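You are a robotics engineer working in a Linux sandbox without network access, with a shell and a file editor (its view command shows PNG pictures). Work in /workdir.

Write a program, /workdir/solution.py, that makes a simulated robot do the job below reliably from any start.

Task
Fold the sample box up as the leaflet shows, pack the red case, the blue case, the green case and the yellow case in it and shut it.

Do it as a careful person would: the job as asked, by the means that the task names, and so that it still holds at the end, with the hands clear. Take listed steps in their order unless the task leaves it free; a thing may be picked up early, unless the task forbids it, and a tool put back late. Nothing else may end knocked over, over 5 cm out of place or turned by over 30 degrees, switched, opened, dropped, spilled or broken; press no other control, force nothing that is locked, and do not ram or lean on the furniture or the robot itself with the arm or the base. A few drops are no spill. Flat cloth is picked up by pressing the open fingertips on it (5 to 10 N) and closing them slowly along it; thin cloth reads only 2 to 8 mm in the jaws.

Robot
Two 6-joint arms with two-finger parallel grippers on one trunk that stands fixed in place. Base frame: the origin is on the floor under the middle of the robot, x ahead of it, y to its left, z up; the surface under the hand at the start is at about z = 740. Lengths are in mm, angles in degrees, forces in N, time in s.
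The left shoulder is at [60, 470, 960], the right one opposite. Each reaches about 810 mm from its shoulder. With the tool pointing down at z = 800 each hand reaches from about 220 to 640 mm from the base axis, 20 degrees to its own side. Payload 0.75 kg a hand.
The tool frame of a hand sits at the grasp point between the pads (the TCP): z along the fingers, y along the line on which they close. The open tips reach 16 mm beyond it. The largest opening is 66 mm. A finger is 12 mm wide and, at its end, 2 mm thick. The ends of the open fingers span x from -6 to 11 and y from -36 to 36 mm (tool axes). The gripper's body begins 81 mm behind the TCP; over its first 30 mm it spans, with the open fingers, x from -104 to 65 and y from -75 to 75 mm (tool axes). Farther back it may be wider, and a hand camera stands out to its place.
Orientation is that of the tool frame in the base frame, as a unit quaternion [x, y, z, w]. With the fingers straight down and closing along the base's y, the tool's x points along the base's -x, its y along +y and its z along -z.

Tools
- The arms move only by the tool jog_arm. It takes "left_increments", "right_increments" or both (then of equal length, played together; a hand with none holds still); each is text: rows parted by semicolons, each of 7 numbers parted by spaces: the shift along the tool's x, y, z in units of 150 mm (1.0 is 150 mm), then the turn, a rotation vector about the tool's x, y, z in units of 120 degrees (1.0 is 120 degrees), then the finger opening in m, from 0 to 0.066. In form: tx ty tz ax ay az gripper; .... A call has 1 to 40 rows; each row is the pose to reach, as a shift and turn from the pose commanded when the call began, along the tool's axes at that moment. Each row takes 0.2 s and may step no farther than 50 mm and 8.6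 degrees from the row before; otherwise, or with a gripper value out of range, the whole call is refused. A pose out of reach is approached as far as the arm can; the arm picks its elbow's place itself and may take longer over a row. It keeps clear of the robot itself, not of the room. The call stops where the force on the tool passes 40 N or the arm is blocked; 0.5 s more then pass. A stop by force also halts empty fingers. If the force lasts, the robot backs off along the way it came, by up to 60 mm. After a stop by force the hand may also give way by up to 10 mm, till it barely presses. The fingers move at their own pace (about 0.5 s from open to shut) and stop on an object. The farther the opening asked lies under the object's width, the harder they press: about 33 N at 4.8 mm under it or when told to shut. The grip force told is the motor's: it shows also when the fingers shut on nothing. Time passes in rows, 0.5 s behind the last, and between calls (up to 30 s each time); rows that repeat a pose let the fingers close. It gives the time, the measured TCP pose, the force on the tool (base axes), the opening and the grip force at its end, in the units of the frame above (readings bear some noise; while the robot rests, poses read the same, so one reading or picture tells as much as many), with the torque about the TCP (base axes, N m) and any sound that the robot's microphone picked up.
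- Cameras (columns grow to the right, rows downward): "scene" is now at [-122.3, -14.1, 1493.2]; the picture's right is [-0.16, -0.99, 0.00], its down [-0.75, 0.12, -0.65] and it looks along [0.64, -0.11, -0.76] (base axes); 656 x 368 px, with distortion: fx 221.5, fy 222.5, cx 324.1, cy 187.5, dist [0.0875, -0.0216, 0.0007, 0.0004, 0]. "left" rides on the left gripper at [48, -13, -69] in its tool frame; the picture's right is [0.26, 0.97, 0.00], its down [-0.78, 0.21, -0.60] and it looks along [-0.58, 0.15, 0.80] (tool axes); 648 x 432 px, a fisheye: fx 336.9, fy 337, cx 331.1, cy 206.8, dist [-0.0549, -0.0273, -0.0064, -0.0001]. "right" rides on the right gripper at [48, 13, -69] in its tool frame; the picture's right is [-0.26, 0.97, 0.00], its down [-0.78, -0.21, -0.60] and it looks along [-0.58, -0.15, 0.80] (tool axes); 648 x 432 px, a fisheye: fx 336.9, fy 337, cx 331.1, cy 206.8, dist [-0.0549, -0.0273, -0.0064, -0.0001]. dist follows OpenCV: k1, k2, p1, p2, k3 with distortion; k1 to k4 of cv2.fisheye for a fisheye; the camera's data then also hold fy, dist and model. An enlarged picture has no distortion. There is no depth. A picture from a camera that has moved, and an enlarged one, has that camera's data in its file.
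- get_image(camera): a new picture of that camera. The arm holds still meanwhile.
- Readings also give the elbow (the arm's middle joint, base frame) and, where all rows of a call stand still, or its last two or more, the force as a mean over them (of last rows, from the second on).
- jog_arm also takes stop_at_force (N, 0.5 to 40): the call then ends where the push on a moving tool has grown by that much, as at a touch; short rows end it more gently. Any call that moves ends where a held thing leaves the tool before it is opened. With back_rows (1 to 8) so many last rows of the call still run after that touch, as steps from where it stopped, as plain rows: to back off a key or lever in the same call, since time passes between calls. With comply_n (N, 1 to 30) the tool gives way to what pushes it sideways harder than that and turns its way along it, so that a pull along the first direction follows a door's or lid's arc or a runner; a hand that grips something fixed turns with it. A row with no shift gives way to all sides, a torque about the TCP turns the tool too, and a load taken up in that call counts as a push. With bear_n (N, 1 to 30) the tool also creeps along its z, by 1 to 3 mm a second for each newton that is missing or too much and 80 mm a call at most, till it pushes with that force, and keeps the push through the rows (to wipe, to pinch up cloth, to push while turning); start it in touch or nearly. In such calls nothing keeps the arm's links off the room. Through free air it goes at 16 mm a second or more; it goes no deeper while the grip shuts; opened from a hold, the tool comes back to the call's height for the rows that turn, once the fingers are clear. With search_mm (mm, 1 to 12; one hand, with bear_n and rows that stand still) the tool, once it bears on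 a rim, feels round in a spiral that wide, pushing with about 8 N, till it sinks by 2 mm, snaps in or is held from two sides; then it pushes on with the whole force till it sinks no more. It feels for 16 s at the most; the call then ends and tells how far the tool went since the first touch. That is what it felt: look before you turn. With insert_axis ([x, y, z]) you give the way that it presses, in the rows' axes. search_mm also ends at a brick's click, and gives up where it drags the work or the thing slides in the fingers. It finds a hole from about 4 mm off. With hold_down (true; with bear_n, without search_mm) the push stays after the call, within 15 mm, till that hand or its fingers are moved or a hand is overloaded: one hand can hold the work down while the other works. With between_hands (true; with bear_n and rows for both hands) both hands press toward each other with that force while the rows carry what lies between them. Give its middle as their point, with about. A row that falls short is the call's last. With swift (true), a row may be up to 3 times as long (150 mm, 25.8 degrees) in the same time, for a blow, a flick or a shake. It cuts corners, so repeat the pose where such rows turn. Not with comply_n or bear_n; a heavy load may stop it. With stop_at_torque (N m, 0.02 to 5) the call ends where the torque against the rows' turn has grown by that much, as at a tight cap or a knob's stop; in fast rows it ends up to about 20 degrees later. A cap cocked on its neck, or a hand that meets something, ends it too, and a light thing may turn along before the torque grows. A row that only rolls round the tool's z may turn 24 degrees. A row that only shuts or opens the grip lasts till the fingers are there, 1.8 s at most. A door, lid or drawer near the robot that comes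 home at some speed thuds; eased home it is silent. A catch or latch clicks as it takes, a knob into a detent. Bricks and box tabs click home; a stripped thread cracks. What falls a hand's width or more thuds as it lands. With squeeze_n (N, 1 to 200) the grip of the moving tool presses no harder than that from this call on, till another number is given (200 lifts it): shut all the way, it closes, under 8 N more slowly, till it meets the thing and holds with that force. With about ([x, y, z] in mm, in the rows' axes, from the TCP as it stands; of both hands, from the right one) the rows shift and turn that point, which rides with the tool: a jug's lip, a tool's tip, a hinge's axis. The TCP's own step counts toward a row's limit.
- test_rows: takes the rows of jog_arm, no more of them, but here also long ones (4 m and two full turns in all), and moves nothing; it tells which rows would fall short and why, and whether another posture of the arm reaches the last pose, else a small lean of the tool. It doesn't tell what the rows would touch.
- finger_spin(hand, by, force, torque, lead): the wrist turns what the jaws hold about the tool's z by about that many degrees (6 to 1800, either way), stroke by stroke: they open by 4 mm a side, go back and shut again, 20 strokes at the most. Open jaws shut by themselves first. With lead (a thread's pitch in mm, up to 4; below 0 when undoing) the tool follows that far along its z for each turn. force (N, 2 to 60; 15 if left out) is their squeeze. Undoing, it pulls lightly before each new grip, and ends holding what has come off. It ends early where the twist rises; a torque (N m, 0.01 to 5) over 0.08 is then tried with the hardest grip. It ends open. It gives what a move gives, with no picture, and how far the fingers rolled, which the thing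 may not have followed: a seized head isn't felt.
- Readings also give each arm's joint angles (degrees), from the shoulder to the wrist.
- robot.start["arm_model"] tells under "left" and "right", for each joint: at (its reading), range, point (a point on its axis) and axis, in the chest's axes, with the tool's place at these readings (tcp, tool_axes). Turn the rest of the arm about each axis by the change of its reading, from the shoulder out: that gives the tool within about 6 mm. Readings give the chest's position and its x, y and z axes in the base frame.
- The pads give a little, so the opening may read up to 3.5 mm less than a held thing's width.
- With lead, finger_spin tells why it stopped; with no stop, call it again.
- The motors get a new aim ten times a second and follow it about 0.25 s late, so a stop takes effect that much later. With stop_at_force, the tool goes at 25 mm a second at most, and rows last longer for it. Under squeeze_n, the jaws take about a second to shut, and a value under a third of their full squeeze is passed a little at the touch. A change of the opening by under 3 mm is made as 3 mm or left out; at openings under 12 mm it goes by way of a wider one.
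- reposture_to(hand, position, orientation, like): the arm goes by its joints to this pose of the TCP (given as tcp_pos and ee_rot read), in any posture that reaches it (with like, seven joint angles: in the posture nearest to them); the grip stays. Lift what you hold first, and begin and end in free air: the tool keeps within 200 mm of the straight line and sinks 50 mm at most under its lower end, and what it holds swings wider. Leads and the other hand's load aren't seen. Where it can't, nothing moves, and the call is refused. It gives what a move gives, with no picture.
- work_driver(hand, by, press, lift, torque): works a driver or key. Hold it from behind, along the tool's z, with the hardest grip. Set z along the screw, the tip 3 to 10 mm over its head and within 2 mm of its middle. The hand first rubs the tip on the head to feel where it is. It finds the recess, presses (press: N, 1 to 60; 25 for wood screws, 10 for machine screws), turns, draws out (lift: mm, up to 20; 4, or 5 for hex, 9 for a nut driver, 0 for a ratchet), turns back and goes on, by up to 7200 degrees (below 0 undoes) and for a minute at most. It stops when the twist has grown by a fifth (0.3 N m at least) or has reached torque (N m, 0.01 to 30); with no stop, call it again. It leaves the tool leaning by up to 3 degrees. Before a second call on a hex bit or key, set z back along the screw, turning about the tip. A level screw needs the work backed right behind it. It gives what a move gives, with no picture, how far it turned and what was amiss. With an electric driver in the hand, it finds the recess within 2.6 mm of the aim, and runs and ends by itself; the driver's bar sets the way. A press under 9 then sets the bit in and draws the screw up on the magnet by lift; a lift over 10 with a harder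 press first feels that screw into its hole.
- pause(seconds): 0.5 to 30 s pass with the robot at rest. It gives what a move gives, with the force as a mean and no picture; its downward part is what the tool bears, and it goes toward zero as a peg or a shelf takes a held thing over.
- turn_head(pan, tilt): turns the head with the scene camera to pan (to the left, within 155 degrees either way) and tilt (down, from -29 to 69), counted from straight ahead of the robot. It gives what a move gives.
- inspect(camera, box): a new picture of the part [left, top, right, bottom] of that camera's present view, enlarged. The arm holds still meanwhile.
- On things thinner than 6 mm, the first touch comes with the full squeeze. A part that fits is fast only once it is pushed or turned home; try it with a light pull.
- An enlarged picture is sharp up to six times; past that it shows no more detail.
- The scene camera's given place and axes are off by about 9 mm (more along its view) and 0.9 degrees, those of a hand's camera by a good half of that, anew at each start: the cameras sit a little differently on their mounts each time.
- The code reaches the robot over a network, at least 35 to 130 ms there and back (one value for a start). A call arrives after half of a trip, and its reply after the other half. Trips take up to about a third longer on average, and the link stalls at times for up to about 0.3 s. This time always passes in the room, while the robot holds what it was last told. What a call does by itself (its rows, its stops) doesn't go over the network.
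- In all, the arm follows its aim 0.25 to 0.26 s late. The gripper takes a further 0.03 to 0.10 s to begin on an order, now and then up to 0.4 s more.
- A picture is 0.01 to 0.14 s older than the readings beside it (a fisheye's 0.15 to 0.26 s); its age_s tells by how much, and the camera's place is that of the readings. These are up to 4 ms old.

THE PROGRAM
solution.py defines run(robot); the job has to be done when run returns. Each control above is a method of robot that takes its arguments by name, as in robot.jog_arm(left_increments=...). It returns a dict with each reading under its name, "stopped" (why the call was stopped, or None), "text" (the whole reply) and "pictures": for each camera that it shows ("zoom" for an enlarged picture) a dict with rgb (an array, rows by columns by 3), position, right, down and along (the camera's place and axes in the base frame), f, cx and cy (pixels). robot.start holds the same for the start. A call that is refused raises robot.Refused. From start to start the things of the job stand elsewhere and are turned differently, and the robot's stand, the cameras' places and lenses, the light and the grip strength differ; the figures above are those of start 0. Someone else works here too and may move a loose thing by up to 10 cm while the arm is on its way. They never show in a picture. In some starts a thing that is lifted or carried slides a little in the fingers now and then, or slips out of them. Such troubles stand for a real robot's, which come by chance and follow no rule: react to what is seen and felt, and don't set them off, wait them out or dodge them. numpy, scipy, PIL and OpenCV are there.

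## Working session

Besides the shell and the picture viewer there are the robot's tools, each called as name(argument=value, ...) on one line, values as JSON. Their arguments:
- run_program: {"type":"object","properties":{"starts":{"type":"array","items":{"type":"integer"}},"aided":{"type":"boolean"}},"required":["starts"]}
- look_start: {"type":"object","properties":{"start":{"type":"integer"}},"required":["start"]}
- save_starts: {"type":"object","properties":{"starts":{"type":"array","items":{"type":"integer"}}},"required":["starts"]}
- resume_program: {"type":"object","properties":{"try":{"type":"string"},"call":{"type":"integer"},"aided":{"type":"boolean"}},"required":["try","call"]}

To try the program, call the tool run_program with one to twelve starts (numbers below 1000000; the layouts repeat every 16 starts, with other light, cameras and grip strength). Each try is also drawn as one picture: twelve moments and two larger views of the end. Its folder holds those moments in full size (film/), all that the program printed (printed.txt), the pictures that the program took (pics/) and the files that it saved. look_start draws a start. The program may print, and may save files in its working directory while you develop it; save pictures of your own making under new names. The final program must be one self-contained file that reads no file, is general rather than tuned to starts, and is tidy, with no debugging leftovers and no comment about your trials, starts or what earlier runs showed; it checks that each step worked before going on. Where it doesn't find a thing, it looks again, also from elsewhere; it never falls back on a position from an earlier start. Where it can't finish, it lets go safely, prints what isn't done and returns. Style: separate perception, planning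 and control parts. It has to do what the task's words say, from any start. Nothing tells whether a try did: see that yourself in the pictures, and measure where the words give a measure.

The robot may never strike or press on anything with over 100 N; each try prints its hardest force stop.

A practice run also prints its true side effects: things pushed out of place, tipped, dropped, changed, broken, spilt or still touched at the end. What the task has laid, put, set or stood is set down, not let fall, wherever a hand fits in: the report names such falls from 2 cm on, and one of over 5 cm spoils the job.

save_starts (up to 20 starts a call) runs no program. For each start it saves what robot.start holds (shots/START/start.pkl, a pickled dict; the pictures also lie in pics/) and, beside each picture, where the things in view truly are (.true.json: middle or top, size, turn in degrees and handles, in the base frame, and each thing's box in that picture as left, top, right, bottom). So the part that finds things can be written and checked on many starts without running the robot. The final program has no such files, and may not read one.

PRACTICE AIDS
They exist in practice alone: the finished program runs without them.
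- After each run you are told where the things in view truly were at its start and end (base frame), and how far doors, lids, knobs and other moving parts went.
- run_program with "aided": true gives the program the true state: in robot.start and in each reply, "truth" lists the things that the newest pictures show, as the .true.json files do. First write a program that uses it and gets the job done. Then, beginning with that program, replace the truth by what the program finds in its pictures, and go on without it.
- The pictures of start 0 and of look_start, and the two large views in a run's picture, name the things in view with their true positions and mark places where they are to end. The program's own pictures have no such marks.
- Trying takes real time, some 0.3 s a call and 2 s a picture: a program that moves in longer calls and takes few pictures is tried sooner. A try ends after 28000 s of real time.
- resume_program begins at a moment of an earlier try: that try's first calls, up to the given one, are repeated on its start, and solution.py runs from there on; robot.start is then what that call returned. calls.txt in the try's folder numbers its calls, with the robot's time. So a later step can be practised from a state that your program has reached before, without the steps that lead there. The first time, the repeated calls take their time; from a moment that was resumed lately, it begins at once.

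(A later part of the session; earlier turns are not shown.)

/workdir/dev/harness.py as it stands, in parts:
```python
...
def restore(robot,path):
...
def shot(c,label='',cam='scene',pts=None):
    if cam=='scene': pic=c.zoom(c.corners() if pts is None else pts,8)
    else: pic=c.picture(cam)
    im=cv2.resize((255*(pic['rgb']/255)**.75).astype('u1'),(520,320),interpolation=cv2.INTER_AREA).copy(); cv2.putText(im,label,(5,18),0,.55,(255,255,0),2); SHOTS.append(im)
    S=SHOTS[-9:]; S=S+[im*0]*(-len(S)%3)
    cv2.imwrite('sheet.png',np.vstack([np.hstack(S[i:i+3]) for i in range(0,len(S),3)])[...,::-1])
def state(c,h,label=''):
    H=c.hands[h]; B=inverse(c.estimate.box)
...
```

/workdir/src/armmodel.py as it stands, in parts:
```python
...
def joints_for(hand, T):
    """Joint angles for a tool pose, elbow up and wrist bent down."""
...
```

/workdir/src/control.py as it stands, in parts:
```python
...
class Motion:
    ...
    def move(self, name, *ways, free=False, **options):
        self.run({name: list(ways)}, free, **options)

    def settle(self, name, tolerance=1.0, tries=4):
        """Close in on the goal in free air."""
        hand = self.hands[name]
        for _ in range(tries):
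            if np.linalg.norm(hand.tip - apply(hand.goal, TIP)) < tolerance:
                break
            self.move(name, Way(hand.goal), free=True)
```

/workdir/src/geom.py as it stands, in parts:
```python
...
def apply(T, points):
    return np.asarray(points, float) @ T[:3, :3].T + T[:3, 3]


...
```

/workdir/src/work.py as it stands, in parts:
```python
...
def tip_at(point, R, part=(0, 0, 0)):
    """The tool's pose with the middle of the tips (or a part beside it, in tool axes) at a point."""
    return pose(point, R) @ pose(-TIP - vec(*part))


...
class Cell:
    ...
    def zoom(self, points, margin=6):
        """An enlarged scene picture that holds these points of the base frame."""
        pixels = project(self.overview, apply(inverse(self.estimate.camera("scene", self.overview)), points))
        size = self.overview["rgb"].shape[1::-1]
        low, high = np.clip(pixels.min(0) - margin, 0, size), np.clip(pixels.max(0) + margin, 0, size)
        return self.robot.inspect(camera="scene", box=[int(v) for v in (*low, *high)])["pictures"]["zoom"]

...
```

```bash
cd /workdir; cat src/control.py src/work.py dev/harness.py
```

```text
from vision import *

# ======================================================================================
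# Control
# ======================================================================================

HAND_DOWN = np.diag([-1.0, 1.0, -1.0])


class Hand:
    """One arm: what it was told, what it reads, and how its joints trail their command."""

    def __init__(self, name, start, estimate):
        self.name, self.estimate = name, estimate
        self.command = self.goal = None
        self.grip = WIDE_OPEN
        self.trim = np.zeros((2, 6))        # learnt lag of each joint, turning down and up
        self.sense = np.zeros(6)            # which way each joint last turned
        self.force = np.zeros(3)
        self.take(start)

    def take(self, reply):
        self.read = tool_reading(reply, self.name)
        self.width = reply[self.name + "_grip_width"]
        self.felt = vec(*reply[self.name + "_contact_force"])

    @property
    def tool(self):
        return self.estimate.tool(self.name, self.read)

    @property
    def tip(self):
        return apply(self.tool, TIP)

    def commands(self, steps):
        """The poses to command so that the tool goes through these (pose, force) steps, in spite of
        its sag and of the dead band of its joints."""
        q_now = joints_for(self.name, self.read)
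        commands, self.turned = [], np.zeros(6, bool)
        for tool, force in steps:
            q = self.estimate.joints(self.name, tool)
            frames = joint_frames(self.name, q)
            sag, band = sag_and_friction(frames)
            moves = np.abs(q - q_now) > 0.05
            self.sense = np.where(moves, np.sign(q - q_now), self.sense)
            self.turned |= moves
            q_now = np.where(moves, q, q_now)
            lag = self.sense * band + np.where(self.sense > 0, self.trim[1], self.trim[0])
            push = JOINT_GIVE * joint_torques(frames, apply(tool, TIP), force)
            commands.append(tool_at(self.name, q - sag + lag + push))
        return commands

    def learn(self):
        """After a free move: take part of what each joint fell short into its lag."""
        short = self.estimate.joints(self.name, self.goal) - joints_for(self.name, self.read)
        for j in np.flatnonzero(self.turned & (np.abs(short) < 1.5)):
            row = int(self.sense[j] > 0)
            gain = 0.6 if short[j] * self.sense[j] > 0 else 0.3
            self.trim[row, j] = np.clip(self.trim[row, j] + gain * short[j], -0.6, 0.6)


class Way:
    """A waypoint: the tool's pose, the opening (None: as before), the force to push with at the tip,
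    and the pace in mm a row."""

    def __init__(self, tool, grip=None, force=(0, 0, 0), pace=20.0, rest=0):
        self.tool, self.grip, self.force, self.pace, self.rest = tool, grip, vec(*force), pace, rest


class Motion:
    """Moves one or both hands through waypoints given as true poses."""

    def __init__(self, robot, estimate):
        self.robot = robot
        self.hands = {name: Hand(name, robot.start, estimate) for name in SIDE}

    def take(self, reply):
        for hand in self.hands.values():
            hand.take(reply)
        self.reply = reply
        return reply

    def reposture(self, name, tool):
        hand = self.hands[name]
        self.take(self.robot.reposture_to(hand=name, position=tool[:3, 3].tolist(),
                                          orientation=Rotation.from_matrix(tool[:3, :3]).as_quat().tolist()))
        hand.command, hand.goal, hand.force = tool, hand.tool, np.zeros(3)

    def steps(self, paths):
        """Cut waypoints, played together, into rows of (pose, force, opening) for each hand."""
        last = {n: Way(self.hands[n].goal, self.hands[n].grip, self.hands[n].force) for n in paths}
        rows = {n: [] for n in paths}
        for ways in zip(*paths.values()):
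            count = 1
            for name, way in zip(paths, ways):
                mm, degrees = gap_between(last[name].tool, way.tool)
                count = max(count, int(np.ceil(max(mm / way.pace, degrees / min(6.0, way.pace * 0.6)))))
            rest = max(way.rest for way in ways)
            for name, way in zip(paths, ways):
                a = last[name]
                grip = a.grip if way.grip is None else way.grip
                for k in range(1, count + rest + 1):
                    f = min(k / count, 1.0)
                    tool = blend(a.tool @ pose(TIP), way.tool @ pose(TIP), f) @ pose(-TIP)
                    rows[name].append((tool, a.force + f * (way.force - a.force), a.grip + f * (grip - a.grip)))
                last[name] = Way(way.tool, grip, way.force)
        return rows

    def run(self, paths, free=False, **options):
        """paths: for each hand that moves, its waypoints. free: nothing is touched at their end."""
        rows = self.steps(paths)
        poses, grips = {}, {}
        for name, steps in rows.items():
            hand = self.hands[name]
            poses[name] = hand.commands([step[:2] for step in steps])
            grips[name] = [step[2] for step in steps]
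            hand.goal, hand.force = steps[-1][:2]
        self.play(poses, grips, options)
        if free:
            for name in paths:
                self.hands[name].learn()

    def play(self, poses, grips, options):
        """Send commanded poses, with rows put in where a step would be too long."""
        rows, last = [], {name: self.hands[name].command for name in poses}
        for k in range(len(next(iter(poses.values())))):
            gaps = np.array([gap_between(last[name], poses[name][k]) for name in poses])
            count = int(np.ceil(max((gaps / (45.0, 8.0)).max(), 1e-6)))
            rows += [{name: (blend(last[name], poses[name][k], i / count), grips[name][k]) for name in poses}
                     for i in range(1, count + 1)]
            last = {name: poses[name][k] for name in poses}
        for first in range(0, len(rows), 40):
            batch, texts = rows[first:first + 40], {}
            for name in poses:
                hand = self.hands[name]
                numbers = [np.r_[nudge_of(inverse(hand.command) @ row[name][0]) / ([150] * 3 + [120] * 3),
                                 np.clip(row[name][1], 0, WIDE_OPEN) / 1000] for row in batch]
                texts[name + "_increments"] = ";".join(" ".join("%.6f" % v for v in row) for row in numbers)
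                hand.command, hand.grip = batch[-1][name]
            reply = self.take(self.robot.jog_arm(**texts, **options))
            if reply["stopped"]:
                raise Failed("an arm was stopped: " + reply["stopped"])

    def move(self, name, *ways, free=False, **options):
        self.run({name: list(ways)}, free, **options)

    def settle(self, name, tolerance=1.0, tries=4):
        """Close in on the goal in free air."""
        hand = self.hands[name]
        for _ in range(tries):
            if np.linalg.norm(hand.tip - apply(hand.goal, TIP)) < tolerance:
                break
            self.move(name, Way(hand.goal), free=True)
from control import *


def pointing(direction, chisel):
    """The tool's axes with the fingers along direction and its x as near to chisel as may be."""
    z = unit(direction)
    x = unit(vec(*chisel) - z * (z @ vec(*chisel)))
    return np.stack([x, np.cross(z, x), z], 1)


def leaning(azimuth, lean, roll=0.0):
    """The tool's axes with the fingers down, leant by lean so that they point toward azimuth; at roll 0
    the camera is on the side that they point away from."""
    return rz(azimuth) @ ry(-lean) @ rz(roll) @ HAND_DOWN


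def tip_at(point, R, part=(0, 0, 0)):
    """The tool's pose with the middle of the tips (or a part beside it, in tool axes) at a point."""
    return pose(point, R) @ pose(-TIP - vec(*part))


def bearing(hand, point):
    return heading(vec(*point) - shoulder(hand))


class Cell:
    def __init__(self, robot):
        self.robot = robot
        self.estimate = Estimate(robot.start)
        self.motion = Motion(robot, self.estimate)
        self.hands = self.motion.hands

    def solids(self):
        return [s for h in self.hands.values() for s in arm_solids(h.name, h.tool, h.width)]

    def picture(self, camera):
        return self.robot.get_image(camera=camera)["pictures"][camera]

    def park_pose(self, hand):
        return pose((300, 400 * SIDE[hand], 960), leaning(-30 * SIDE[hand], 0))

    def zoom(self, points, margin=6):
        """An enlarged scene picture that holds these points of the base frame."""
        pixels = project(self.overview, apply(inverse(self.estimate.camera("scene", self.overview)), points))
        size = self.overview["rgb"].shape[1::-1]
        low, high = np.clip(pixels.min(0) - margin, 0, size), np.clip(pixels.max(0) + margin, 0, size)
        return self.robot.inspect(camera="scene", box=[int(v) for v in (*low, *high)])["pictures"]["zoom"]

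    def corners(self, names=PANELS):
        poses = panel_poses(self.estimate.angles)
        return np.vstack([apply(self.estimate.box @ poses[n], np.c_[PANELS[n][3], np.zeros(len(PANELS[n][3]))])
                          for n in names])

    def survey(self):
        est = self.estimate
        for hand in SIDE:
            self.motion.reposture(hand, self.park_pose(hand))
        self.robot.turn_head(pan=0, tilt=55)
        self.overview = self.picture("scene")
        place, match = find_blank(self.overview, est.camera("scene", self.overview), self.solids())
        est.reset(est.BOX, place, (30, 30, 5))
        zoom = self.zoom(self.corners(), 10)
        fits = []
        middle = vec(0, (FLAP_END_V + INNER_END_V) / 2, 0)
        state = est.x.copy(), est.cov.copy()
        for guess in (place, vec(*apply(on_table(*place), 2 * middle)[:2], wrap(place[2] + 180))):
            est.x, est.cov = state[0].copy(), state[1].copy()
            est.reset(est.BOX, guess, (30, 30, 5))
            fits.append((est.see_box("scene", zoom, self.solids(), (20, 14, 10, 6, 4, 3, 3)), est.x, est.cov))
        print("blank", place, match, [f[0] for f in fits])
        _, est.x, est.cov = max(fits, key=lambda f: f[0][0])

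    def look(self, hand, reaches=(8, 5, 3, 3)):
        self.last = self.picture(hand)
        return self.estimate.see_box(hand, self.last, self.solids(), reaches)

    def calibrate(self, hand):
        est, s = self.estimate, SIDE[hand]
        views = [((0, 20 + 40 * s, 45), 20, 0), ((0, 30 * s, 110), 10, 60), ((0, 60 + 60 * s, 120), 15, -60),
                 ((-20, 60 + 130 * s, 90), -10, 0), ((20, 60 * s, 100), 30, 0)]
        for k, (at, lean, roll) in enumerate(views):
            p = apply(est.box, at)
            p[0] = np.clip(p[0], 290, 440)
            T = tip_at(p, leaning(bearing(hand, p), lean, roll))
            if joint_margin(hand, T) < 0:
                print("skip view", k)
                continue
            if k == 0:
                self.motion.move(hand, Way(pose((0, 0, 70)) @ T, pace=40))
            self.motion.move(hand, Way(T, pace=30, rest=1), free=True)
            picture = self.picture(hand)
            if k == 0:
                m = est.see_fingers(hand, picture, self.hands[hand].width)
                print("fingers", len(m), np.median(np.abs(m)))
                continue
            r = est.see_box(hand, picture, self.solids(), (40, 30, 20, 12, 8, 5, 3, 3) if k < 3 else (16, 10, 6, 3, 3))
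            print(hand, k, r, est.x[est.PLAY], est.x[est.BOX])
        self.motion.move(hand, Way(self.park_pose(hand), pace=40), free=True)
import sys, os, pickle, time, builtins, traceback
sys.path.insert(0,'/workdir/src')
from work import *
np.set_printoptions(precision=1, suppress=True, linewidth=170)
OUT=open('out.txt','w')
def log(*a): builtins._print(*[round(float(v),2) if isinstance(v,(float,np.floating)) else v for v in a],file=OUT,flush=True)
if not hasattr(builtins,'_print'): builtins._print=builtins.print
builtins.print=log
TRUE={'front wall':'front','wall top':'top','inner wall':'inner','back wall':'back','lid':'lid','lid flap':'flap'}
for w,t in (('left','-'),('right','+')):
    TRUE.update({w+' side':'side'+t,w+' front ear':'front ear'+t,w+' back ear':'back ear'+t,w+' lid wing':'wing'+t})
class Proxy:
    def __init__(s,robot,n=0): s.r=robot; s.n=n; s.start=robot.start; s.Refused=robot.Refused; s.truth={}; s.fresh={}; s.note(robot.start); s.hist=[]
    def note(s,r):
        s.fresh={}
        for t in r.get('truth',[]): s.truth[t['name']]=t; s.fresh[t['name']]=t
    def __getattr__(s,k):
        f=getattr(s.r,k)
        def g(**kw):
            s.n+=1; r=f(**kw); s.note(r); return r
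        return g
    def angles(s): return {TRUE[n[11:]]:round(t['now'],1) for n,t in s.fresh.items() if n[11:] in TRUE and n.startswith('sample box')}
    def box(s):
        t=s.fresh.get('sample box'); return t and (t['centre'],t['yaw'],t['tilt'])
def checkpoint(c,name):
    r=c.robot; c.robot=c.motion.robot=None
    pickle.dump((c,r.n),open(f'cp_{name}.pkl','wb')); c.robot=c.motion.robot=r
    log('CHECKPOINT',name,'call',r.n)
def restore(robot,path):
    c,n=pickle.load(open('/workdir/runs/'+path,'rb')); c.robot=c.motion.robot=Proxy(robot,n); CELL.append(c); return c
CELL=[]
SHOTS=[]
def shot(c,label='',cam='scene',pts=None):
    if cam=='scene': pic=c.zoom(c.corners() if pts is None else pts,8)
    else: pic=c.picture(cam)
    im=cv2.resize((255*(pic['rgb']/255)**.75).astype('u1'),(520,320),interpolation=cv2.INTER_AREA).copy(); cv2.putText(im,label,(5,18),0,.55,(255,255,0),2); SHOTS.append(im)
    S=SHOTS[-9:]; S=S+[im*0]*(-len(S)%3)
    cv2.imwrite('sheet.png',np.vstack([np.hstack(S[i:i+3]) for i in range(0,len(S),3)])[...,::-1])
def state(c,h,label=''):
    H=c.hands[h]; B=inverse(c.estimate.box)
    log(label,h,'tip',apply(B,H.tip),'goal',apply(B@H.goal,TIP),'F',B[:3,:3]@H.felt,'w',H.width,{k:v for k,v in c.robot.angles().items() if abs(v)>.25},c.robot.box())
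def guarded(f):
    def run(robot):
        try: f(robot)
        except Exception: log(traceback.format_exc())
        if CELL: checkpoint(CELL[-1],'end')
    return run
def sync(c,label='',show=False):
    """box pose from the scene camera, hinge angles from the truth"""
    est=c.estimate
    pic=c.zoom(c.corners(),10)
    for n,t in c.robot.truth.items():
        if n[11:] in TRUE and n.startswith('sample box'): est.expect(TRUE[n[11:]],t['now'],0.05)
    est.box_may_have_moved(8,3)
    r=est.see_box('scene',pic,c.solids(),(24,16,10,6,4,3,3))
    print('sync',label,int(r[0]),r[1],est.x[est.BOX],c.robot.box(),{k:round(float(v)) for k,v in est.angles.items() if abs(v)>.6})
    if show: keep(pic,label)
    return est.box
def keep(pic,label):
    im=cv2.resize((255*(pic['rgb']/255)**.75).astype('u1'),(520,320),interpolation=cv2.INTER_AREA).copy(); cv2.putText(im,label,(5,18),0,.55,(255,255,0),2); SHOTS.append(im)
    S=SHOTS[-9:]; S=S+[im*0]*(-len(S)%3)
    cv2.imwrite('sheet.png',np.vstack([np.hstack(S[i:i+3]) for i in range(0,len(S),3)])[...,::-1])
```

```bash
cd /workdir; cat src/vision.py; cat solution.py
```

```text
from boxmodel import *

# ======================================================================================
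# Perception
# ======================================================================================

PLATE_X, PLATE_Z = 174.0, 834.0         # front edge of the plate that the arms stand on


def camera_pose(picture):
    U, _, V = np.linalg.svd(np.stack([picture["right"], picture["down"], picture["along"]], 1))
    return pose(picture["position"], U @ V)


def tool_reading(reply, hand):
    return pose(reply[hand + "_tcp_pos"], Rotation.from_quat(reply[hand + "_ee_rot"]).as_matrix())


def project(picture, points):
    """Pixels of points that are given in the camera's frame."""
    x, y, z = points[..., 0], points[..., 1], points[..., 2]
    k = picture.get("dist")
    if picture.get("model") == "fisheye":
        r = np.hypot(x, y) + 1e-9
        angle = np.arctan2(r, z)
        t = np.minimum(angle, 1.3) ** 2
        scale = angle * (1 + t * (k[0] + t * (k[1] + t * (k[2] + t * k[3])))) / r
        a, b = x * scale, y * scale
    else:
        a, b = x / np.maximum(z, 1.0), y / np.maximum(z, 1.0)
        if picture.get("model") == "radial":
            t = np.minimum(a * a + b * b, 3.2)
            g = 1 + t * (k[0] + t * (k[1] + t * k[4]))
            a, b = (a * g + 2 * k[2] * a * b + k[3] * (t + 2 * a * a),
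                    b * g + k[2] * (t + 2 * b * b) + 2 * k[3] * a * b)
    return np.stack([a * picture["f"] + picture["cx"], b * picture.get("fy", picture["f"]) + picture["cy"]], -1)


def sample(image, pixels, order=1):
    return map_coordinates(image, [pixels[..., 1], pixels[..., 0]], order=order)


def brownness(rgb):
    f = cv2.GaussianBlur(rgb.astype("f4"), (0, 0), 0.7)
    return f[..., 0] - f[..., 2]


def block(x, y, z):
    return np.array([(a, b, c) for a in x for b in y for c in z], float)


FINGER_SECTIONS = ((16, (-1.6, 8.7), (0, 1.5)), (-10, (-10.5, 14.2), (2.3, 12)), (-36, (-19, 19.5), (4.6, 23)),
                   (-44, (-23, 25), (5.3, 25)), (-54, (-26, 29), (6, 26.5)), (-81, (-20, 22), (6.5, 27)))


def finger_solids(opening):
    """Convex pieces of both fingers, as corner points in the tool frame."""
    solids = []
    for s in (1, -1):
        rings = [block(x, s * (opening / 2 + vec(*y)), (z,)) for z, x, y in FINGER_SECTIONS]
        solids += [np.vstack(pair) for pair in zip(rings, rings[1:])]
    return solids


def hand_body_solids(hand):
    return [block((-32, 36), (-75, 75), (-81, -114)), block((40, 70), (-SIDE[hand] * 3, -SIDE[hand] * 30), (-68, -100)),
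            block((-104, -30), (-26, 26), (-88, -150)), block((-32, 32), (-32, 32), (-114, -225))]


def arm_solids(hand, tool, opening):
    """Convex pieces of a whole arm in the base frame."""
    frames = joint_frames(hand, joints_for(hand, tool))
    solids = [apply(tool, solid) for solid in finger_solids(opening) + hand_body_solids(hand)]
    solids.append(apply(frames[2], block((-40, 330), (-48, 48), (-36, 36))))
    solids.append(apply(frames[1], block((-36, 85), (-55, 55), (-40, 335))))
    return solids


def blot_out(mask, picture, solid):
    """Clear the pixels that a convex solid (camera frame) covers."""
    i, j = np.triu_indices(len(solid), 1)
    f = np.linspace(0, 1, 7)[:, None, None]
    points = (solid[i] * (1 - f) + solid[j] * f).reshape(-1, 3)
    points = points[points[:, 2] > 4]
    if len(points) > 2:
        pixels = np.clip(project(picture, points), -4000, 4000).astype(np.int32)
        cv2.fillConvexPoly(mask, cv2.convexHull(pixels), 0)


def clear_view(picture, camera, solids, margin):
    """1 where the picture shows the room and not the robot."""
    height, width = picture["rgb"].shape[:2]
    mask = np.ones((height, width), np.uint8)
    if picture.get("model") == "fisheye":
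        rows, columns = np.mgrid[:height, :width]
        mask[np.hypot(columns - picture["cx"], rows - picture["cy"]) > 0.93 * picture["f"]] = 0
    plate = [block((-200, PLATE_X), (y, y + 150), (PLATE_Z - 62, PLATE_Z)) for y in range(-600, 600, 150)]
    for solid in solids + plate:
        blot_out(mask, picture, apply(inverse(camera), solid))
    return cv2.erode(mask, np.ones((2 * margin + 1,) * 2, np.uint8), borderValue=0)


def falling_edges(image, clear, pixels, normals, reach, level):
    """Offsets along the normals to where the image falls most sharply nearby, and where that was found."""
    steps = np.arange(-reach - 2, reach + 2.1, 0.5)
    line = pixels[:, None] + normals[:, None] * steps[None, :, None]
    values, seen = sample(image, line), sample(clear, line, 0) > 0
    fall = (values[:, :-4] - values[:, 4:]) * (seen[:, :-4] & seen[:, 4:])
    a, b, c = fall[:, :-2], fall[:, 1:-1], fall[:, 2:]
    peak = (b >= a) & (b > c) & (b > level / 2) & seen[:, :-6] & seen[:, 6:]
    score = peak * np.minimum(b, level) * np.exp(-0.5 * (steps[3:-3] / reach) ** 2)
    i, j = np.arange(len(pixels)), score.argmax(1)
    a, b, c = a[i, j], b[i, j], c[i, j]
    return steps[3:-3][j] + 0.5 * np.clip(0.5 * (a - c) / (a - 2 * b + c - 1e-9), -1, 1), score.max(1) > 0


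def finger_outline(opening):
    """Points on the edges of the fingers that a hand's own camera sees against the room, and their directions."""
    points, along = [], []
    for s in (1, -1):
        y = s * opening / 2
        edges = [((8.7, y + s * 0.46, 16), (0.208, s * 0.414, -1), s, np.linspace(2, 30, 15))]
        if opening > 15:
            edges += [((8.7, y, 16), (-1, 0, 0), -s, np.linspace(2.5, 8, 5)),
                      ((-1.6, y, 16), (-0.331, s * 0.088, -1), -s, np.linspace(3, 30, 12))]
        for start, direction, sense, lengths in edges:
            points += [vec(*start) + vec(*direction) * d for d in lengths]
            along += [vec(*direction) * sense] * len(lengths)
    return np.array(points), np.array(along)


def first_hits(poses, eye, rays):
    """For rays from the eye (box frame): how many ray lengths away the nearest panel is, and its number."""
    nearest, which = np.full(len(rays), np.inf), np.full(len(rays), -1)
    for number, (name, (_, _, _, outline)) in enumerate(PANELS.items()):
        T = inverse(poses[name])
        o, d = apply(T, eye), rays @ T[:3, :3].T
        for z in (0.0, CARD):
            t = (z - o[2]) / np.where(np.abs(d[:, 2]) < 1e-9, 1e-9, d[:, 2])
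            at = o[:2] + t[:, None] * d[:, :2]
            hit = (t > 0) & (t < nearest) & inside_polygon(outline, at)
            if name == "floor":
                hit &= ~((np.abs(np.abs(at[:, 0]) - 51) < 18) & (np.abs(at[:, 1] + 69.75) < 2.25))
            nearest[hit], which[hit] = t[hit], number
    return nearest, which


def fold_points(poses, panel, points):
    stack = np.array([poses[name] for name in PANELS])[panel]
    return np.einsum("nij,nj->ni", stack[:, :3, :3], points) + stack[:, :3, 3]


class Estimate:
    """What is known of the arms' and cameras' errors and of the box, as a mean and a covariance."""

    ARM = {"left": slice(0, 9), "right": slice(15, 24)}
    MOUNT = {"left": slice(9, 15), "right": slice(24, 30), "scene": slice(30, 36)}
    PLAY = slice(36, 42)        # the error of the hand in the picture at hand that the model leaves
    BOX = slice(42, 45)
    ANGLES = slice(45, 45 + len(HINGES))

    def __init__(self, start):
        arm = [1, 1.2, 1.5, 2.5, 2, 2, 4, 4, 4, 4, 4, 4, 0.4, 0.4, 0.4]
        spread = vec(*arm, *arm, 7, 7, 9, 0.7, 0.7, 0.7, *[1] * 6, 1, 1, 1, *[0.05] * len(HINGES))
        self.x, self.cov = np.zeros(len(spread)), np.diag(spread ** 2)
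        self.mount = {h: inverse(tool_reading(start, h)) @ camera_pose(start["pictures"][h]) for h in SIDE}

    @property
    def box(self):
        return on_table(*self.x[self.BOX])

    @property
    def angles(self):
        return dict(zip(HINGES, self.x[self.ANGLES]))

    def tool(self, hand, read):
        return true_tool(hand, read, self.x[self.ARM[hand]])

    def joints(self, hand, tool):
        return joints_to_read(hand, tool, self.x[self.ARM[hand]])

    def reset(self, part, mean, spread):
        self.x[part] = mean
        self.cov[part, :] = self.cov[:, part] = 0
        self.cov[part, part] = np.diag(np.asarray(spread, float) ** 2)

    def box_may_have_moved(self, mm, degrees):
        self.cov[self.BOX, self.BOX] += np.diag(vec(mm, mm, degrees) ** 2)

    def expect(self, hinge, angle, spread):
        i = self.ANGLES.start + HINGES.index(hinge)
        self.reset(slice(i, i + 1), angle, [spread])

    def camera(self, name, picture, x=None):
        """The true pose of the camera that took a picture."""
        x = self.x if x is None else x
        if name == "scene":
            return camera_pose(picture) @ nudge(x[self.MOUNT[name]])
        tool = true_tool(name, camera_pose(picture) @ inverse(self.mount[name]), x[self.ARM[name]])
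        return tool @ nudge(x[self.PLAY]) @ self.camera_in_tool(name, x)

    def camera_in_tool(self, hand, x):
        return nudge(x[self.MOUNT[hand]]) @ self.mount[hand]

    def refine(self, measure, free, reaches):
        """Fit the state to edges. measure(x, reach) searches for them and gives a function of the state
        for their misses in pixels, and their weights. Returns the last misses."""
        prior, information = self.x.copy(), np.linalg.inv(self.cov)
        x, gained, misses = self.x.copy(), 0, np.zeros(0)
        for reach in reaches:
            miss, weight = measure(x, reach)
            if len(weight) < 8:
                return np.zeros(0)
            misses = miss(x)
            J = np.zeros((len(misses), len(x)))
            for i in free:
                step = np.zeros(len(x))
                step[i] = 0.01
                J[:, i] = (miss(x + step) - misses) / 0.01
            scale, dx = max(reach / 5, 0.6), np.zeros(len(x))
            for widen in (3, 2, 1.4, 1, 1):
                w = weight / scale ** 2 / (1 + ((misses + J @ dx) / (scale * widen)) ** 2) ** 2
                gained = J.T @ (J * w[:, None])
                dx = -np.linalg.solve(information + gained, J.T @ (w * misses) + information @ (x - prior))
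            x, misses = x + dx, misses + J @ dx
        self.x, self.cov = x, np.linalg.inv(information + gained)
        return misses

    def see_fingers(self, hand, picture, opening):
        """Find the camera's place on the hand from its fingertips, seen against the card."""
        image = brownness(picture["rgb"])
        clear = np.ones(image.shape, np.uint8)
        points, along = finger_outline(opening)

        def pixels(x, at):
            return project(picture, apply(inverse(self.camera_in_tool(hand, x)), at))

        def measure(x, reach):
            p = pixels(x, points)
            n = unit(pixels(x, points + 0.3 * along) - p)[:, ::-1] * (-1, 1)
            offset, found = falling_edges(image, clear, p, n, reach, np.percentile(image, 85) / 2.5)
            target, n, at = (p + n * offset[:, None])[found], n[found], points[found]
            return lambda y: ((pixels(y, at) - target) * n).sum(1), np.full(len(at), 0.3)

        part = self.MOUNT[hand]
        return self.refine(measure, range(part.start, part.stop), (40, 30, 20, 12, 6, 3, 3))

    def see_box(self, name, picture, solids, reaches):
        """Update from the outline of the box in a picture; solids are the robot's parts that may hide it."""
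        self.reset(self.PLAY, 0, (0.7, 0.7, 0.5, 0.15, 0.15, 0.15))
        image = brownness(picture["rgb"])
        clear = clear_view(picture, self.camera(name, picture), solids, 4 + reaches[0] // 4)
        level = max(np.percentile(image[clear > 0], 95) / 2.5, 10) if clear.any() else 10
        folded = {}

        def view(x):
            key = x[self.ANGLES].tobytes()
            if key not in folded:
                folded[key] = panel_poses(dict(zip(HINGES, x[self.ANGLES])))
            return inverse(self.camera(name, picture, x)) @ on_table(*x[self.BOX]), folded[key]

        def measure(x, reach):
            to_camera, poses = view(x)
            eye = inverse(to_camera)[:3, 3]
            faces = np.array([CARD * (apply(inverse(poses[p]), eye)[2] > CARD / 2) for p in PANELS])
            keep = ~RIM_IS_CREASE
            panel = RIM_PANEL[keep]
            flat = np.c_[RIM_AT[keep], faces[panel]]
            out = np.c_[RIM_NORMAL[keep], np.zeros(len(flat))]
            at, beside, ahead = (fold_points(poses, panel, flat + d) for d in (0, out, np.cross(UP, out)))
            inner = fold_points(poses, panel, flat - 0.3 * out)
            outer = fold_points(poses, panel, flat + 1.5 * out)
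            behind, what = first_hits(poses, eye, outer - eye)
            shown = (first_hits(poses, eye, inner - eye)[0] > 0.999) & ((what < 0) | (what == panel))
            p, p_out, p_ahead = (project(picture, apply(to_camera, a)) for a in (at, beside, ahead))
            n = unit(p_ahead - p)[:, ::-1] * (1, -1)
            across = ((p_out - p) * n).sum(1)
            n *= np.sign(across)[:, None]
            shown &= (apply(to_camera, at)[:, 2] > 20) & (np.abs(across) > 0.2) & (sample(clear, p, 0) > 0)
            panel, flat, p, n, edge = panel[shown], flat[shown], p[shown], n[shown], RIM_EDGE[keep][shown]
            self.expected = len(p)
            if not len(p):
                return None, ()
            offset, found = falling_edges(image, clear, p, n, reach, level)
            panel, flat, target, n, edge = (a[found] for a in (panel, flat, p + n * offset[:, None], n, edge))
            self.matched = (p, target)

            def miss(y):
                T, P = view(y)
                return ((project(picture, apply(T, fold_points(P, panel, flat))) - target) * n).sum(1)
            return miss, 1 / np.maximum(np.bincount(edge)[edge] / 1.5, 3) if len(edge) else ()

        parts = [self.MOUNT[name], self.BOX] + ([self.ARM[name], self.PLAY] if name in SIDE else [])
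        free = [i for part in parts for i in range(part.start, part.stop)]
        free += [i for i in range(self.ANGLES.start, self.ANGLES.stop) if self.cov[i, i] > 0.01]
        misses = self.refine(measure, free, reaches)
        return np.sum(np.abs(misses) < 1.2), self.expected


def table_view(picture, camera, xs, ys, z):
    """The pixels at which the picture shows a grid of points at one height."""
    X, Y = np.meshgrid(xs, ys, indexing="ij")
    return project(picture, apply(inverse(camera), np.stack([X, Y, np.full_like(X, z)], -1))).astype("f4")


def find_blank(picture, camera, solids):
    """The place and turn of the flat blank in a picture of the table, and how well it matches (0 to 1)."""
    cell, half = 4.0, 85
    xs, ys = np.arange(-240, 1100, cell), np.arange(-760, 760, cell)
    pixels = table_view(picture, camera, xs, ys, TABLE_Z + CARD)
    rgb = cv2.remap(picture["rgb"], pixels, None, cv2.INTER_LINEAR).astype("f4")
    seen = cv2.remap(clear_view(picture, camera, solids, 2), pixels, None, cv2.INTER_NEAREST) > 0
    r, g, b = rgb[..., 0], rgb[..., 1], rgb[..., 2]
    card = (r > 55) & (r - b > 0.24 * r) & (g > 0.62 * r) & (g < 0.92 * r) & (b > 0.3 * r)
    evidence = (np.where(card, 1, -1) * seen).astype("f4")
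    best = (-np.inf,)
    for yaw in np.arange(-180, 180, 3.0):
        shape = np.zeros((2 * half + 1,) * 2, np.uint8)
        for _, _, _, outline in PANELS.values():
            corners = outline @ rz(yaw)[:2, :2].T / cell + half
            cv2.fillPoly(shape, [np.round(corners[:, ::-1] * 16).astype(np.int32)], 1, shift=4)
        template = 2 * shape.astype("f4") - cv2.dilate(shape, np.ones((9, 9), np.uint8))
        scores = cv2.matchTemplate(evidence, template, cv2.TM_CCORR)
        i, j = np.unravel_index(scores.argmax(), scores.shape)
        if scores[i, j] > best[0]:
            best = (scores[i, j], xs[i + half], ys[j + half], yaw, scores[i, j] / np.abs(template).sum())
    return vec(*best[1:4]), best[4]
import sys; sys.path.insert(0,'/workdir/dev')
from harness import *
@guarded
def run(robot):
    c=restore(robot,'014_start10/cp_hold.pkl'); m=c.motion; B=c.estimate.box; RB=B[:3,:3]
    P=lambda *a: apply(B,a)
    m.move('left',Way(m.hands['left'].goal,force=(0,0,-38),rest=1)); state(c,'left','hold')
    H=c.hands['right']
    for name,p in (('card',P(10,-100,CARD)),('table',vec(250,-260,740))):
        b=bearing('right',p); R=leaning(b,0,90); t=vec(-sin(b),cos(b),0); S=shoulder('right')
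        W=lambda d,z=0: pose(S)@pose(R=rz(d))@pose(-S)@tip_at(p+z*UP,R)
        m.move('right',Way(W(0,40),0,pace=40),Way(W(0,8)))
        for f in (None,6,12):
            z=8 if f is None else 0; F=(0,0,-(f or 0))
            m.move('right',Way(W(0,z),force=F,pace=4,rest=1))
            for d in (3,-3,3,-3,0):
                m.move('right',Way(W(d,z),force=F,pace=5))
                if d: print(name,f,d,'Ft',H.felt@t,'Fz',H.felt[2],'Fr',H.felt@vec(cos(b),sin(b),0),'z',H.tip[2]-p[2],'lag',(apply(H.goal,TIP)-H.tip)@t,c.robot.box()[0][:2])
        m.move('right',Way(W(0,60)))
```

View /workdir/start0/pics/000_scene.png

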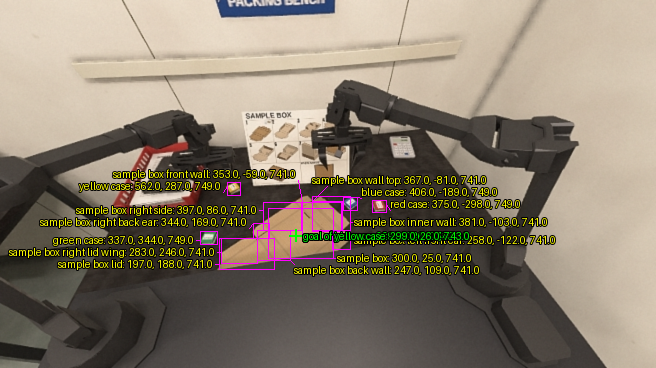

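```bash
cd /workdir; ls runs/002_start7 runs/002_start7/pics runs/003_start7/pics | head -60; cat shots/10/*scene*.true.json 2>/dev/null | head -c 3500; ls shots/10 shots/10/pics
```

```text
runs/002_start7:
calls.txt
film
film.png
pics
printed.txt
solution.py

runs/002_start7/pics:
000_left.json
000_left.png
000_right.json
000_right.png
000_scene.json
000_scene.png
004_scene.json
004_scene.png
005_zoom.json
005_zoom.png
006_zoom.json
006_zoom.png
007_zoom.json
007_zoom.png
008_zoom.json
008_zoom.png
009_zoom.json
009_zoom.png
010_zoom.json
010_zoom.png

runs/003_start7/pics:
000_left.json
000_left.png
000_right.json
000_right.png
000_scene.json
000_scene.png
004_scene.json
004_scene.png
005_zoom.json
005_zoom.png
006_zoom.json
006_zoom.png
007_zoom.json
007_zoom.png
008_zoom.json
008_zoom.png
009_zoom.json
009_zoom.png
010_zoom.json
010_zoom.png
011_zoom.json
011_zoom.png
012_zoom.json
012_zoom.png
013_zoom.json
013_zoom.png
015_right.json
015_right.png
016_zoom.json
shots/10:
pics
start.pkl

shots/10/pics:
000_left.json
000_left.png
000_left.true.json
000_right.json
000_right.png
000_right.true.json
000_scene.json
000_scene.png
000_scene.true.json
```

```bash
cd /workdir; python3 -c "
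import cv2,glob,numpy as np
fs=sorted(glob.glob('runs/003_start7/pics/*zoom.png'))
ims=[cv2.resize(cv2.imread(f),(400,270)) for f in fs][:12]
ims+= [ims[0]*0]*(-len(ims)%4)
cv2.imwrite('m1.png',np.vstack([np.hstack(ims[i:i+4]) for i in range(0,len(ims),4)]))
print(fs)
"; python3 -c "
import json
for t in json.load(open('/workdir/shots/10/pics/000_scene.true.json')): print(t)
" | cut -c1-420
```

```text
['runs/003_start7/pics/005_zoom.png', 'runs/003_start7/pics/006_zoom.png', 'runs/003_start7/pics/007_zoom.png', 'runs/003_start7/pics/008_zoom.png', 'runs/003_start7/pics/009_zoom.png', 'runs/003_start7/pics/010_zoom.png', 'runs/003_start7/pics/011_zoom.png', 'runs/003_start7/pics/012_zoom.png', 'runs/003_start7/pics/013_zoom.png', 'runs/003_start7/pics/016_zoom.png', 'runs/003_start7/pics/019_zoom.png']
time_s
things
```

View /workdir/m1.png

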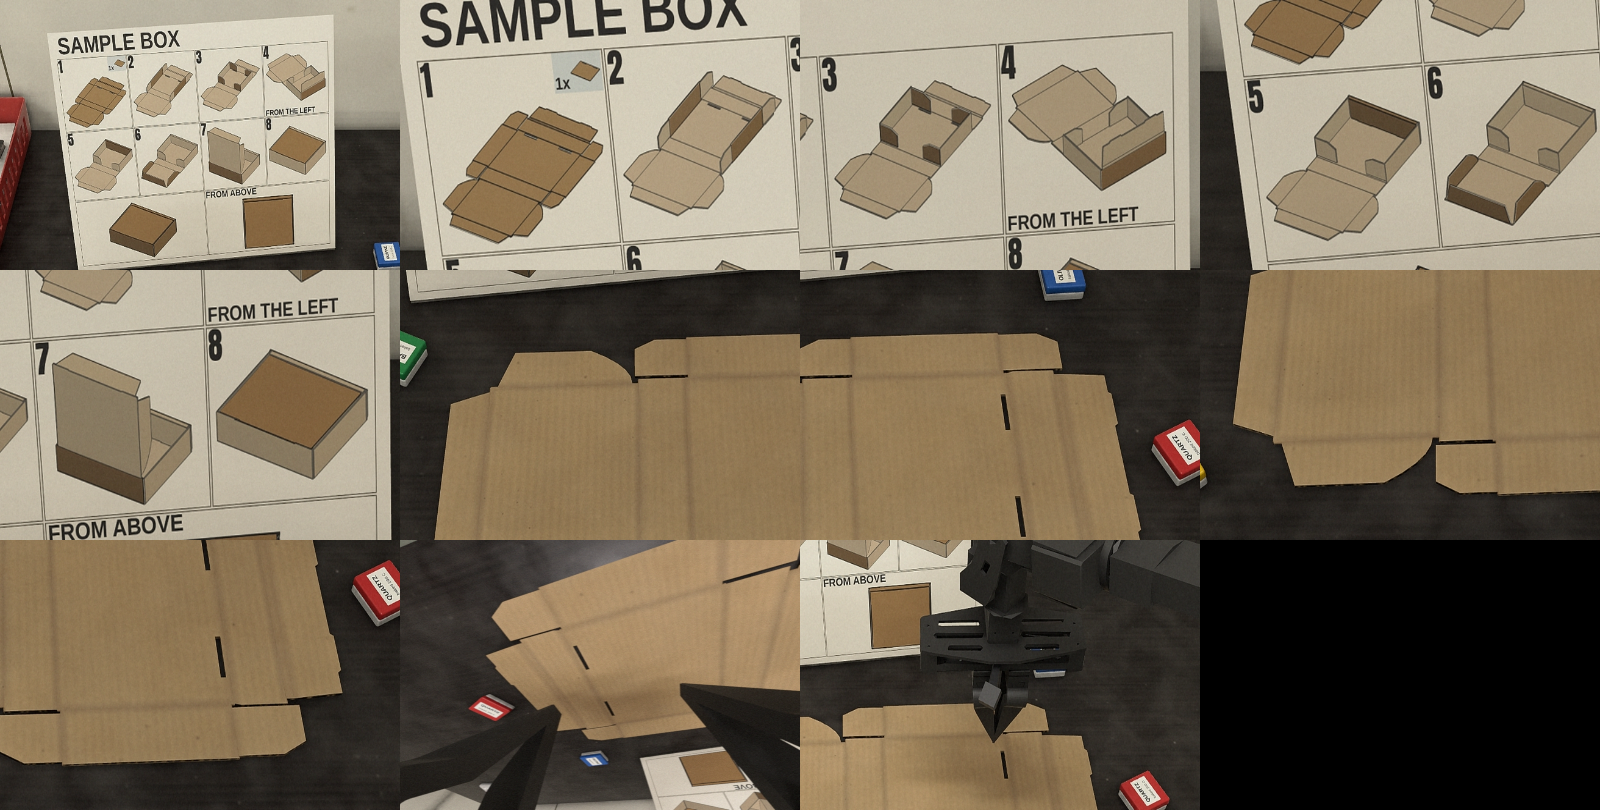

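```bash
cd /workdir; cat > solution.py <<'EOF'
import sys; sys.path.insert(0,'/workdir/dev')
from harness import *
def straddle(p,out,tilt,w,flip=1):
    z=-UP*cos(tilt)+out*sin(tilt); y=out*cos(tilt)+UP*sin(tilt)
    R=np.stack([np.cross(flip*y,z),flip*y,z],1)
    return tip_at(p+y*w/2,R)
@guarded
def run(robot):
    c=restore(robot,'013_start10/cp_dragged.pkl'); m=c.motion; B=c.estimate.box; RB=B[:3,:3]
    P=lambda *a: apply(B,a)
    out=RB[:,0]; h='right'; H=c.hands[h]
    p=P(83,-20,CARD)
    for flip in (1,-1): print(flip,joints_for(h,straddle(p,out,-3,60,flip)),joints_for(h,straddle(p,out,35,50,flip)))
    flip=min((1,-1),key=lambda f:abs(joints_for(h,straddle(p,out,10,60,f))[5]))
    S=lambda t,w,dz=0: straddle(p+dz*UP,out,t,w,flip)
    m.move(h,Way(S(-3,60,60),60,pace=40),Way(S(-3,60,8)),free=True); m.settle(h); state(c,h,'above')
    F=(0,0,-28)
    m.move(h,Way(S(-3,60),force=F,pace=4,rest=1)); state(c,h,'down')
    m.move(h,Way(S(-3,53),45,force=F,pace=1,rest=4),squeeze_n=12); state(c,h,'shut'); print(m.reply['right_grasp_force'])
    for t in (2,7,12,20,28,35):
        m.move(h,Way(S(t,52),force=F,pace=3)); state(c,h,'t%d'%t); print(m.reply['right_grasp_force'])
    shot(c,'tilted')
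    m.move(h,Way(S(35,60,0),62,force=(0,0,-5),pace=3),Way(S(20,60,60)),squeeze_n=200); state(c,h,'off')
EOF
```

```text
(no output)
```

resume_program(try="013_start10", call=38, aided=true)

```text
start 10: the program ran to its end; ended at 80 s after 15 calls; force stops 0; side effects: none; picture: runs/025_start10/film.png
truly, at the start (base frame, mm): sample box middle [357.0, -25.0, 741.0], turned -8.0 degrees; red case middle [339.0, -344.0, 749.0], turned -161.0 degrees; sample box inside top [357.0, -24.0, 743.0], turned -8.0 degrees; blue case middle [377.0, -268.0, 749.0], turned 156.0 degrees; green case middle [276.0, 315.0, 749.0], turned 180.0 degrees; yellow case middle [474.0, 343.0, 749.0], turned -114.0 degrees; sample box inner wall middle [337.0, -174.0, 741.0], turned to 0.0 degrees (shut 90.0, open 0.0); sample box wall top middle [340.0, -149.0, 741.0], turned to -0.0 degrees (shut 90.0, open 0.0); sample box front wall middle [343.0, -124.0, 741.0], turned to -0.0 degrees (shut 90.0, open 0.0); sample box right front ear middle [456.0, -141.0, 741.0], turned to -0.0 degrees (shut 90.0, open 0.0); sample box lid middle [383.0, 166.0, 741.0], turned to 0.0 degrees (shut 90.0, open 0.0); sample box left front ear middle [230.0, -111.0, 741.0], turned to -0.0 degrees (shut 90.0, open 0.0); sample box right side middle [470.0, -41.0, 741.0], turned to 0.0 degrees (shut 90.0, open 0.0); sample box lid flap middle [395.0, 255.0, 741.0], turned to 0.0 degrees (shut 90.0, open 0.0); sample box left lid wing middle [280.0, 183.0, 741.0], turned to 0.0 degrees (shut 90.0, open 0.0); sample box back wall middle [370.0, 73.0, 741.0], turned to -0.0 degrees (shut 90.0, open 0.0)
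truly, at the end (base frame, mm): sample box middle [334.0, -55.0, 741.0], turned -12.0 degrees; red case middle [339.0, -344.0, 749.0], turned -161.0 degrees; sample box inside top [334.0, -53.0, 743.0], turned -12.0 degrees; blue case middle [377.0, -268.0, 749.0], turned 156.0 degrees; green case middle [276.0, 315.0, 749.0], turned 180.0 degrees; yellow case middle [474.0, 343.0, 749.0], turned -114.0 degrees; sample box right side middle [446.0, -78.0, 744.0], turned to 7.1 degrees (shut 90.0, open 0.0); sample box right front ear middle [424.0, -178.0, 744.0], turned to 0.0 degrees (shut 90.0, open 0.0); sample box right back ear middle [466.0, 18.0, 744.0], turned to 0.0 degrees (shut 90.0, open 0.0); sample box front wall middle [314.0, -152.0, 742.0], turned to 0.2 degrees (shut 90.0, open 0.0); sample box wall top middle [308.0, -177.0, 742.0], turned to -0.0 degrees (shut 90.0, open 0.0); sample box back wall middle [354.0, 42.0, 741.0], turned to 0.0 degrees (shut 90.0, open 0.0); sample box inner wall middle [303.0, -202.0, 742.0], turned to -0.0 degrees (shut 90.0, open 0.0); sample box leaflet middle [655.0, -57.0, 873.0], turned -98.0 degrees; sample box right lid wing middle [476.0, 116.0, 742.0], turned to 0.0 degrees (shut 90.0, open 0.0); sample box left side middle [222.0, -31.0, 742.0], turned to 0.0 degrees (shut 90.0, open 0.0)
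truly, parts that move: sample box inner wall turns from 90 (shut) to 0 (open) degrees: 0 at the start, 0 to 0 on the way, -0 at the end; sample box wall top turns from 90 (shut) to 0 (open) degrees: -0 at the start, -0 to -0 on the way, -0 at the end; sample box front wall turns from 90 (shut) to 0 (open) degrees: -0 at the start, -0 to 0.2 on the way, 0.2 at the end; sample box right front ear turns from 90 (shut) to 0 (open) degrees: -0 at the start, -0 to -0 on the way, 0 at the end; sample box lid turns from 90 (shut) to 0 (open) degrees: 0 at the start, 0 to 0 on the way, 0 at the end; sample box left front ear turns from 90 (shut) to 0 (open) degrees: -0 at the start, -0 to -0 on the way, 0 at the end; sample box right side turns from 90 (shut) to 0 (open) degrees: 0 at the start, 0 to 24.2 on the way, 7.1 at the end; sample box lid flap turns from 90 (shut) to 0 (open) degrees: 0 at the start, 0 to 0 on the way, -0 at the end
```

```bash
cd /workdir; cat $(ls -d runs/*/ | tail -1)out.txt
```

```text
1 [ 42.9  52.8  64.4   2.7  64.6 142.6] [  57.2   43.5   88.9  -49.1   44.7 -166.7]
-1 [ 43.3  54.   61.9   2.7  65.9 -36.9] [ 57.5  44.4  86.9 -48.3  45.6  12.4]
above right tip [112.6 -19.7   9.4] goal [113.  -20.    9.2] F [-1.6 -2.4  1. ] w 60.0 {} ([335.0, -56.0, 741.0], -11.0, 0)
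down right tip [112.8 -22.6   1.7] goal [113.  -20.    1.2] F [-4.1 -2.6 20.6] w 59.4 {} ([335.0, -56.0, 741.0], -11.0, 0)
shut right tip [113.4 -22.6   1.2] goal [109.5 -20.    1.4] F [3.1 1.1 9.9] w 47.2 {} ([338.0, -56.0, 741.0], -11.0, 0)
9.1
t2 right tip [113.  -22.9   3.4] goal [109.  -20.    3.7] F [ 4.6  4.  10. ] w 47.2 {'side+': 5.3} ([338.0, -56.0, 741.0], -11.0, 0)
8.9
t7 right tip [112.6 -23.2   5.7] goal [108.8 -20.    6. ] F [4.8 4.  9.2] w 47.0 {'side+': 10.6} ([338.0, -56.0, 741.0], -11.0, 0)
7.9
t12 right tip [112.2 -23.5   7.7] goal [108.4 -20.    8.2] F [3.7 3.7 9.9] w 46.8 {'side+': 15.8} ([337.0, -56.0, 741.0], -11.0, 0)
7.3
t20 right tip [110.7 -23.7  11.3] goal [107.4 -20.   11.7] F [ 4.2  3.  10. ] w 46.4 {'side+': 24.2} ([337.0, -56.0, 741.0], -11.0, 0)
6.0
t28 right tip [108.9 -23.8  13.5] goal [106. -20.  15.] F [ 2.8  2.7 10.4] w 43.6 {'side+': 7.1} ([337.0, -56.0, 741.0], -11.0, 0)
0.1
t35 right tip [106.5 -23.9  16.2] goal [104.3 -20.   17.7] F [ 3.4  1.6 10.2] w 43.4 {'side+': 7.1} ([337.0, -56.0, 741.0], -12.0, 0)
0.1
off right tip [112.8 -21.6  73.3] goal [111.2 -20.   73.1] F [ 0.   0.3 -0.7] w 61.6 {'side+': 7.1} ([334.0, -55.0, 741.0], -12.0, 0)
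CHECKPOINT end call 53
```

```bash
cd /workdir; python3 -c "
import json,glob
for s in range(16):
    T={}
    for f in glob.glob(f'shots/{s}/pics/*.true.json'):
        for t in json.load(open(f))['things']: T[t['name']]=t
    if s==0:
        for n,t in T.items():
            if 'sample box ' not in n or 'leaflet' in n: print(t)
    print(s,[(n.replace('sample box','').replace(' case','')[:7],[int(v) for v in t['centre'][:2]],int(t['yaw'])) for n,t in T.items() if ('sample box ' not in n or 'leaflet' in n) and 'centre' in t and 'goal' not in n])
" | cut -c1-330; cat runs/025_start10/calls.txt | tail -5 | cut -c1-300
```

```text
{'name': 'sample box', 'centre': [300.0, 25.0, 741.0], 'size': [183.0, 153.0, 3.0], 'yaw': 32.0, 'tilt': 0, 'foot_top_z': [740.0, 743.0], 'box': [19, -121, 270, 98]}
{'name': 'red case', 'centre': [375.0, -298.0, 749.0], 'size': [41.0, 41.0, 18.0], 'yaw': -1.0, 'tilt': 0, 'foot_top_z': [740.0, 758.0]}
{'name': 'blue case', 'centre': [406.0, -189.0, 749.0], 'size': [41.0, 41.0, 18.0], 'yaw': 119.0, 'tilt': 0, 'foot_top_z': [740.0, 758.0], 'box': [21, 16, 57, 74]}
{'name': 'green case', 'centre': [337.0, 344.0, 749.0], 'size': [41.0, 41.0, 18.0], 'yaw': 80.0, 'tilt': 0, 'foot_top_z': [740.0, 758.0], 'box': [410, 0, 479, 62]}
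{'name': 'yellow case', 'centre': [562.0, 287.0, 749.0], 'size': [41.0, 41.0, 18.0], 'yaw': -151.0, 'tilt': 0, 'foot_top_z': [740.0, 758.0], 'box': [297, 183, 340, 225]}
0 [('', [300, 25], 32), ('red', [375, -298], -1), ('blue', [406, -189], 119), ('green', [337, 344], 80), ('yellow', [562, 287], -151)]
1 [('', [341, -53], -37), ('red', [380, -303], -148), ('blue', [480, -312], 79), ('green', [369, 307], 86), ('yellow', [473, 311], 93)]
2 [('', [483, -17], 19), ('red', [450, -264], 104), ('blue', [598, -248], -10), ('green', [405, 351], 118), ('yellow', [551, 347], -27)]
3 [('', [318, -70], 12), ('red', [396, -299], 48), ('blue', [315, -323], -133), ('green', [308, 295], 113), ('yellow', [446, 325], 104)]
4 [('', [324, -94], 1), ('red', [441, -327], -116), ('blue', [300, -313], -54), ('green', [313, 262], 141), ('yellow', [575, 270], 176)]
5 [('', [351, -157], 32), ('red', [304, -405], 62), ('blue', [624, -335], 89), ('green', [291, 227], -54), ('yellow', [491, 348], -16)]
6 [('', [411, -73], 29), ('red', [456, -388], 10), ('blue', [614, -344], -150), ('green', [548, 344], -155), ('yellow', [569, 172], -6)]
7 [('', [441, -74], 2), ('red', [447, -300], 25), ('blue', [640, -215], 4), ('green', [548, 286], 66), ('yellow', [316, 267], -51)]
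8 [('', [363, -74], -17), ('red', [429, -392], -37), ('blue', [541, -288], -83), ('green', [338, 269], 90), ('yellow', [564, 254], -135)]
9 [('', [451, 26], 5), ('red', [479, -271], -61), ('blue', [523, -348], -63), ('green', [418, 445], 20), ('yellow', [337, 381], -50)]
10 [('', [357, -25], -8), ('red', [339, -344], -161), ('blue', [377, -268], 156), ('green', [276, 315], 180), ('yellow', [474, 343], -114)]
11 [('', [347, -36], 10), ('red', [458, -371], 8), ('blue', [447, -263], 149), ('green', [378, 417], -119), ('yellow', [435, 279], 129), (' leafle', [631, 119], -80)]
12 [('', [480, -7], -5), ('red', [469, -319], -1), ('blue', [645, -295], 93), ('green', [312, 267], 81), ('yellow', [314, 409], -173)]
13 [('', [346, -18], 5), ('red', [544, -477], 180), ('blue', [479, -336], -168), ('green', [419, 388], -29), ('yellow', [660, 243], 155)]
14 [('', [399, 67], 13), ('red', [485, -226], -149), ('blue', [599, -217], 70), ('green', [741, 383], 92), ('yellow', [542, 337], 125)]
15 [('', [353, -50], 32), ('red', [488, -337], -137), ('blue', [491, -461], 74), ('green', [399, 306], -23), ('yellow', [511, 247], -82)]
49 75.5 s jog_arm
50 77.1 s jog_arm
51 78.5 s jog_arm
52 78.6 s inspect
53 80.2 s jog_arm
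```

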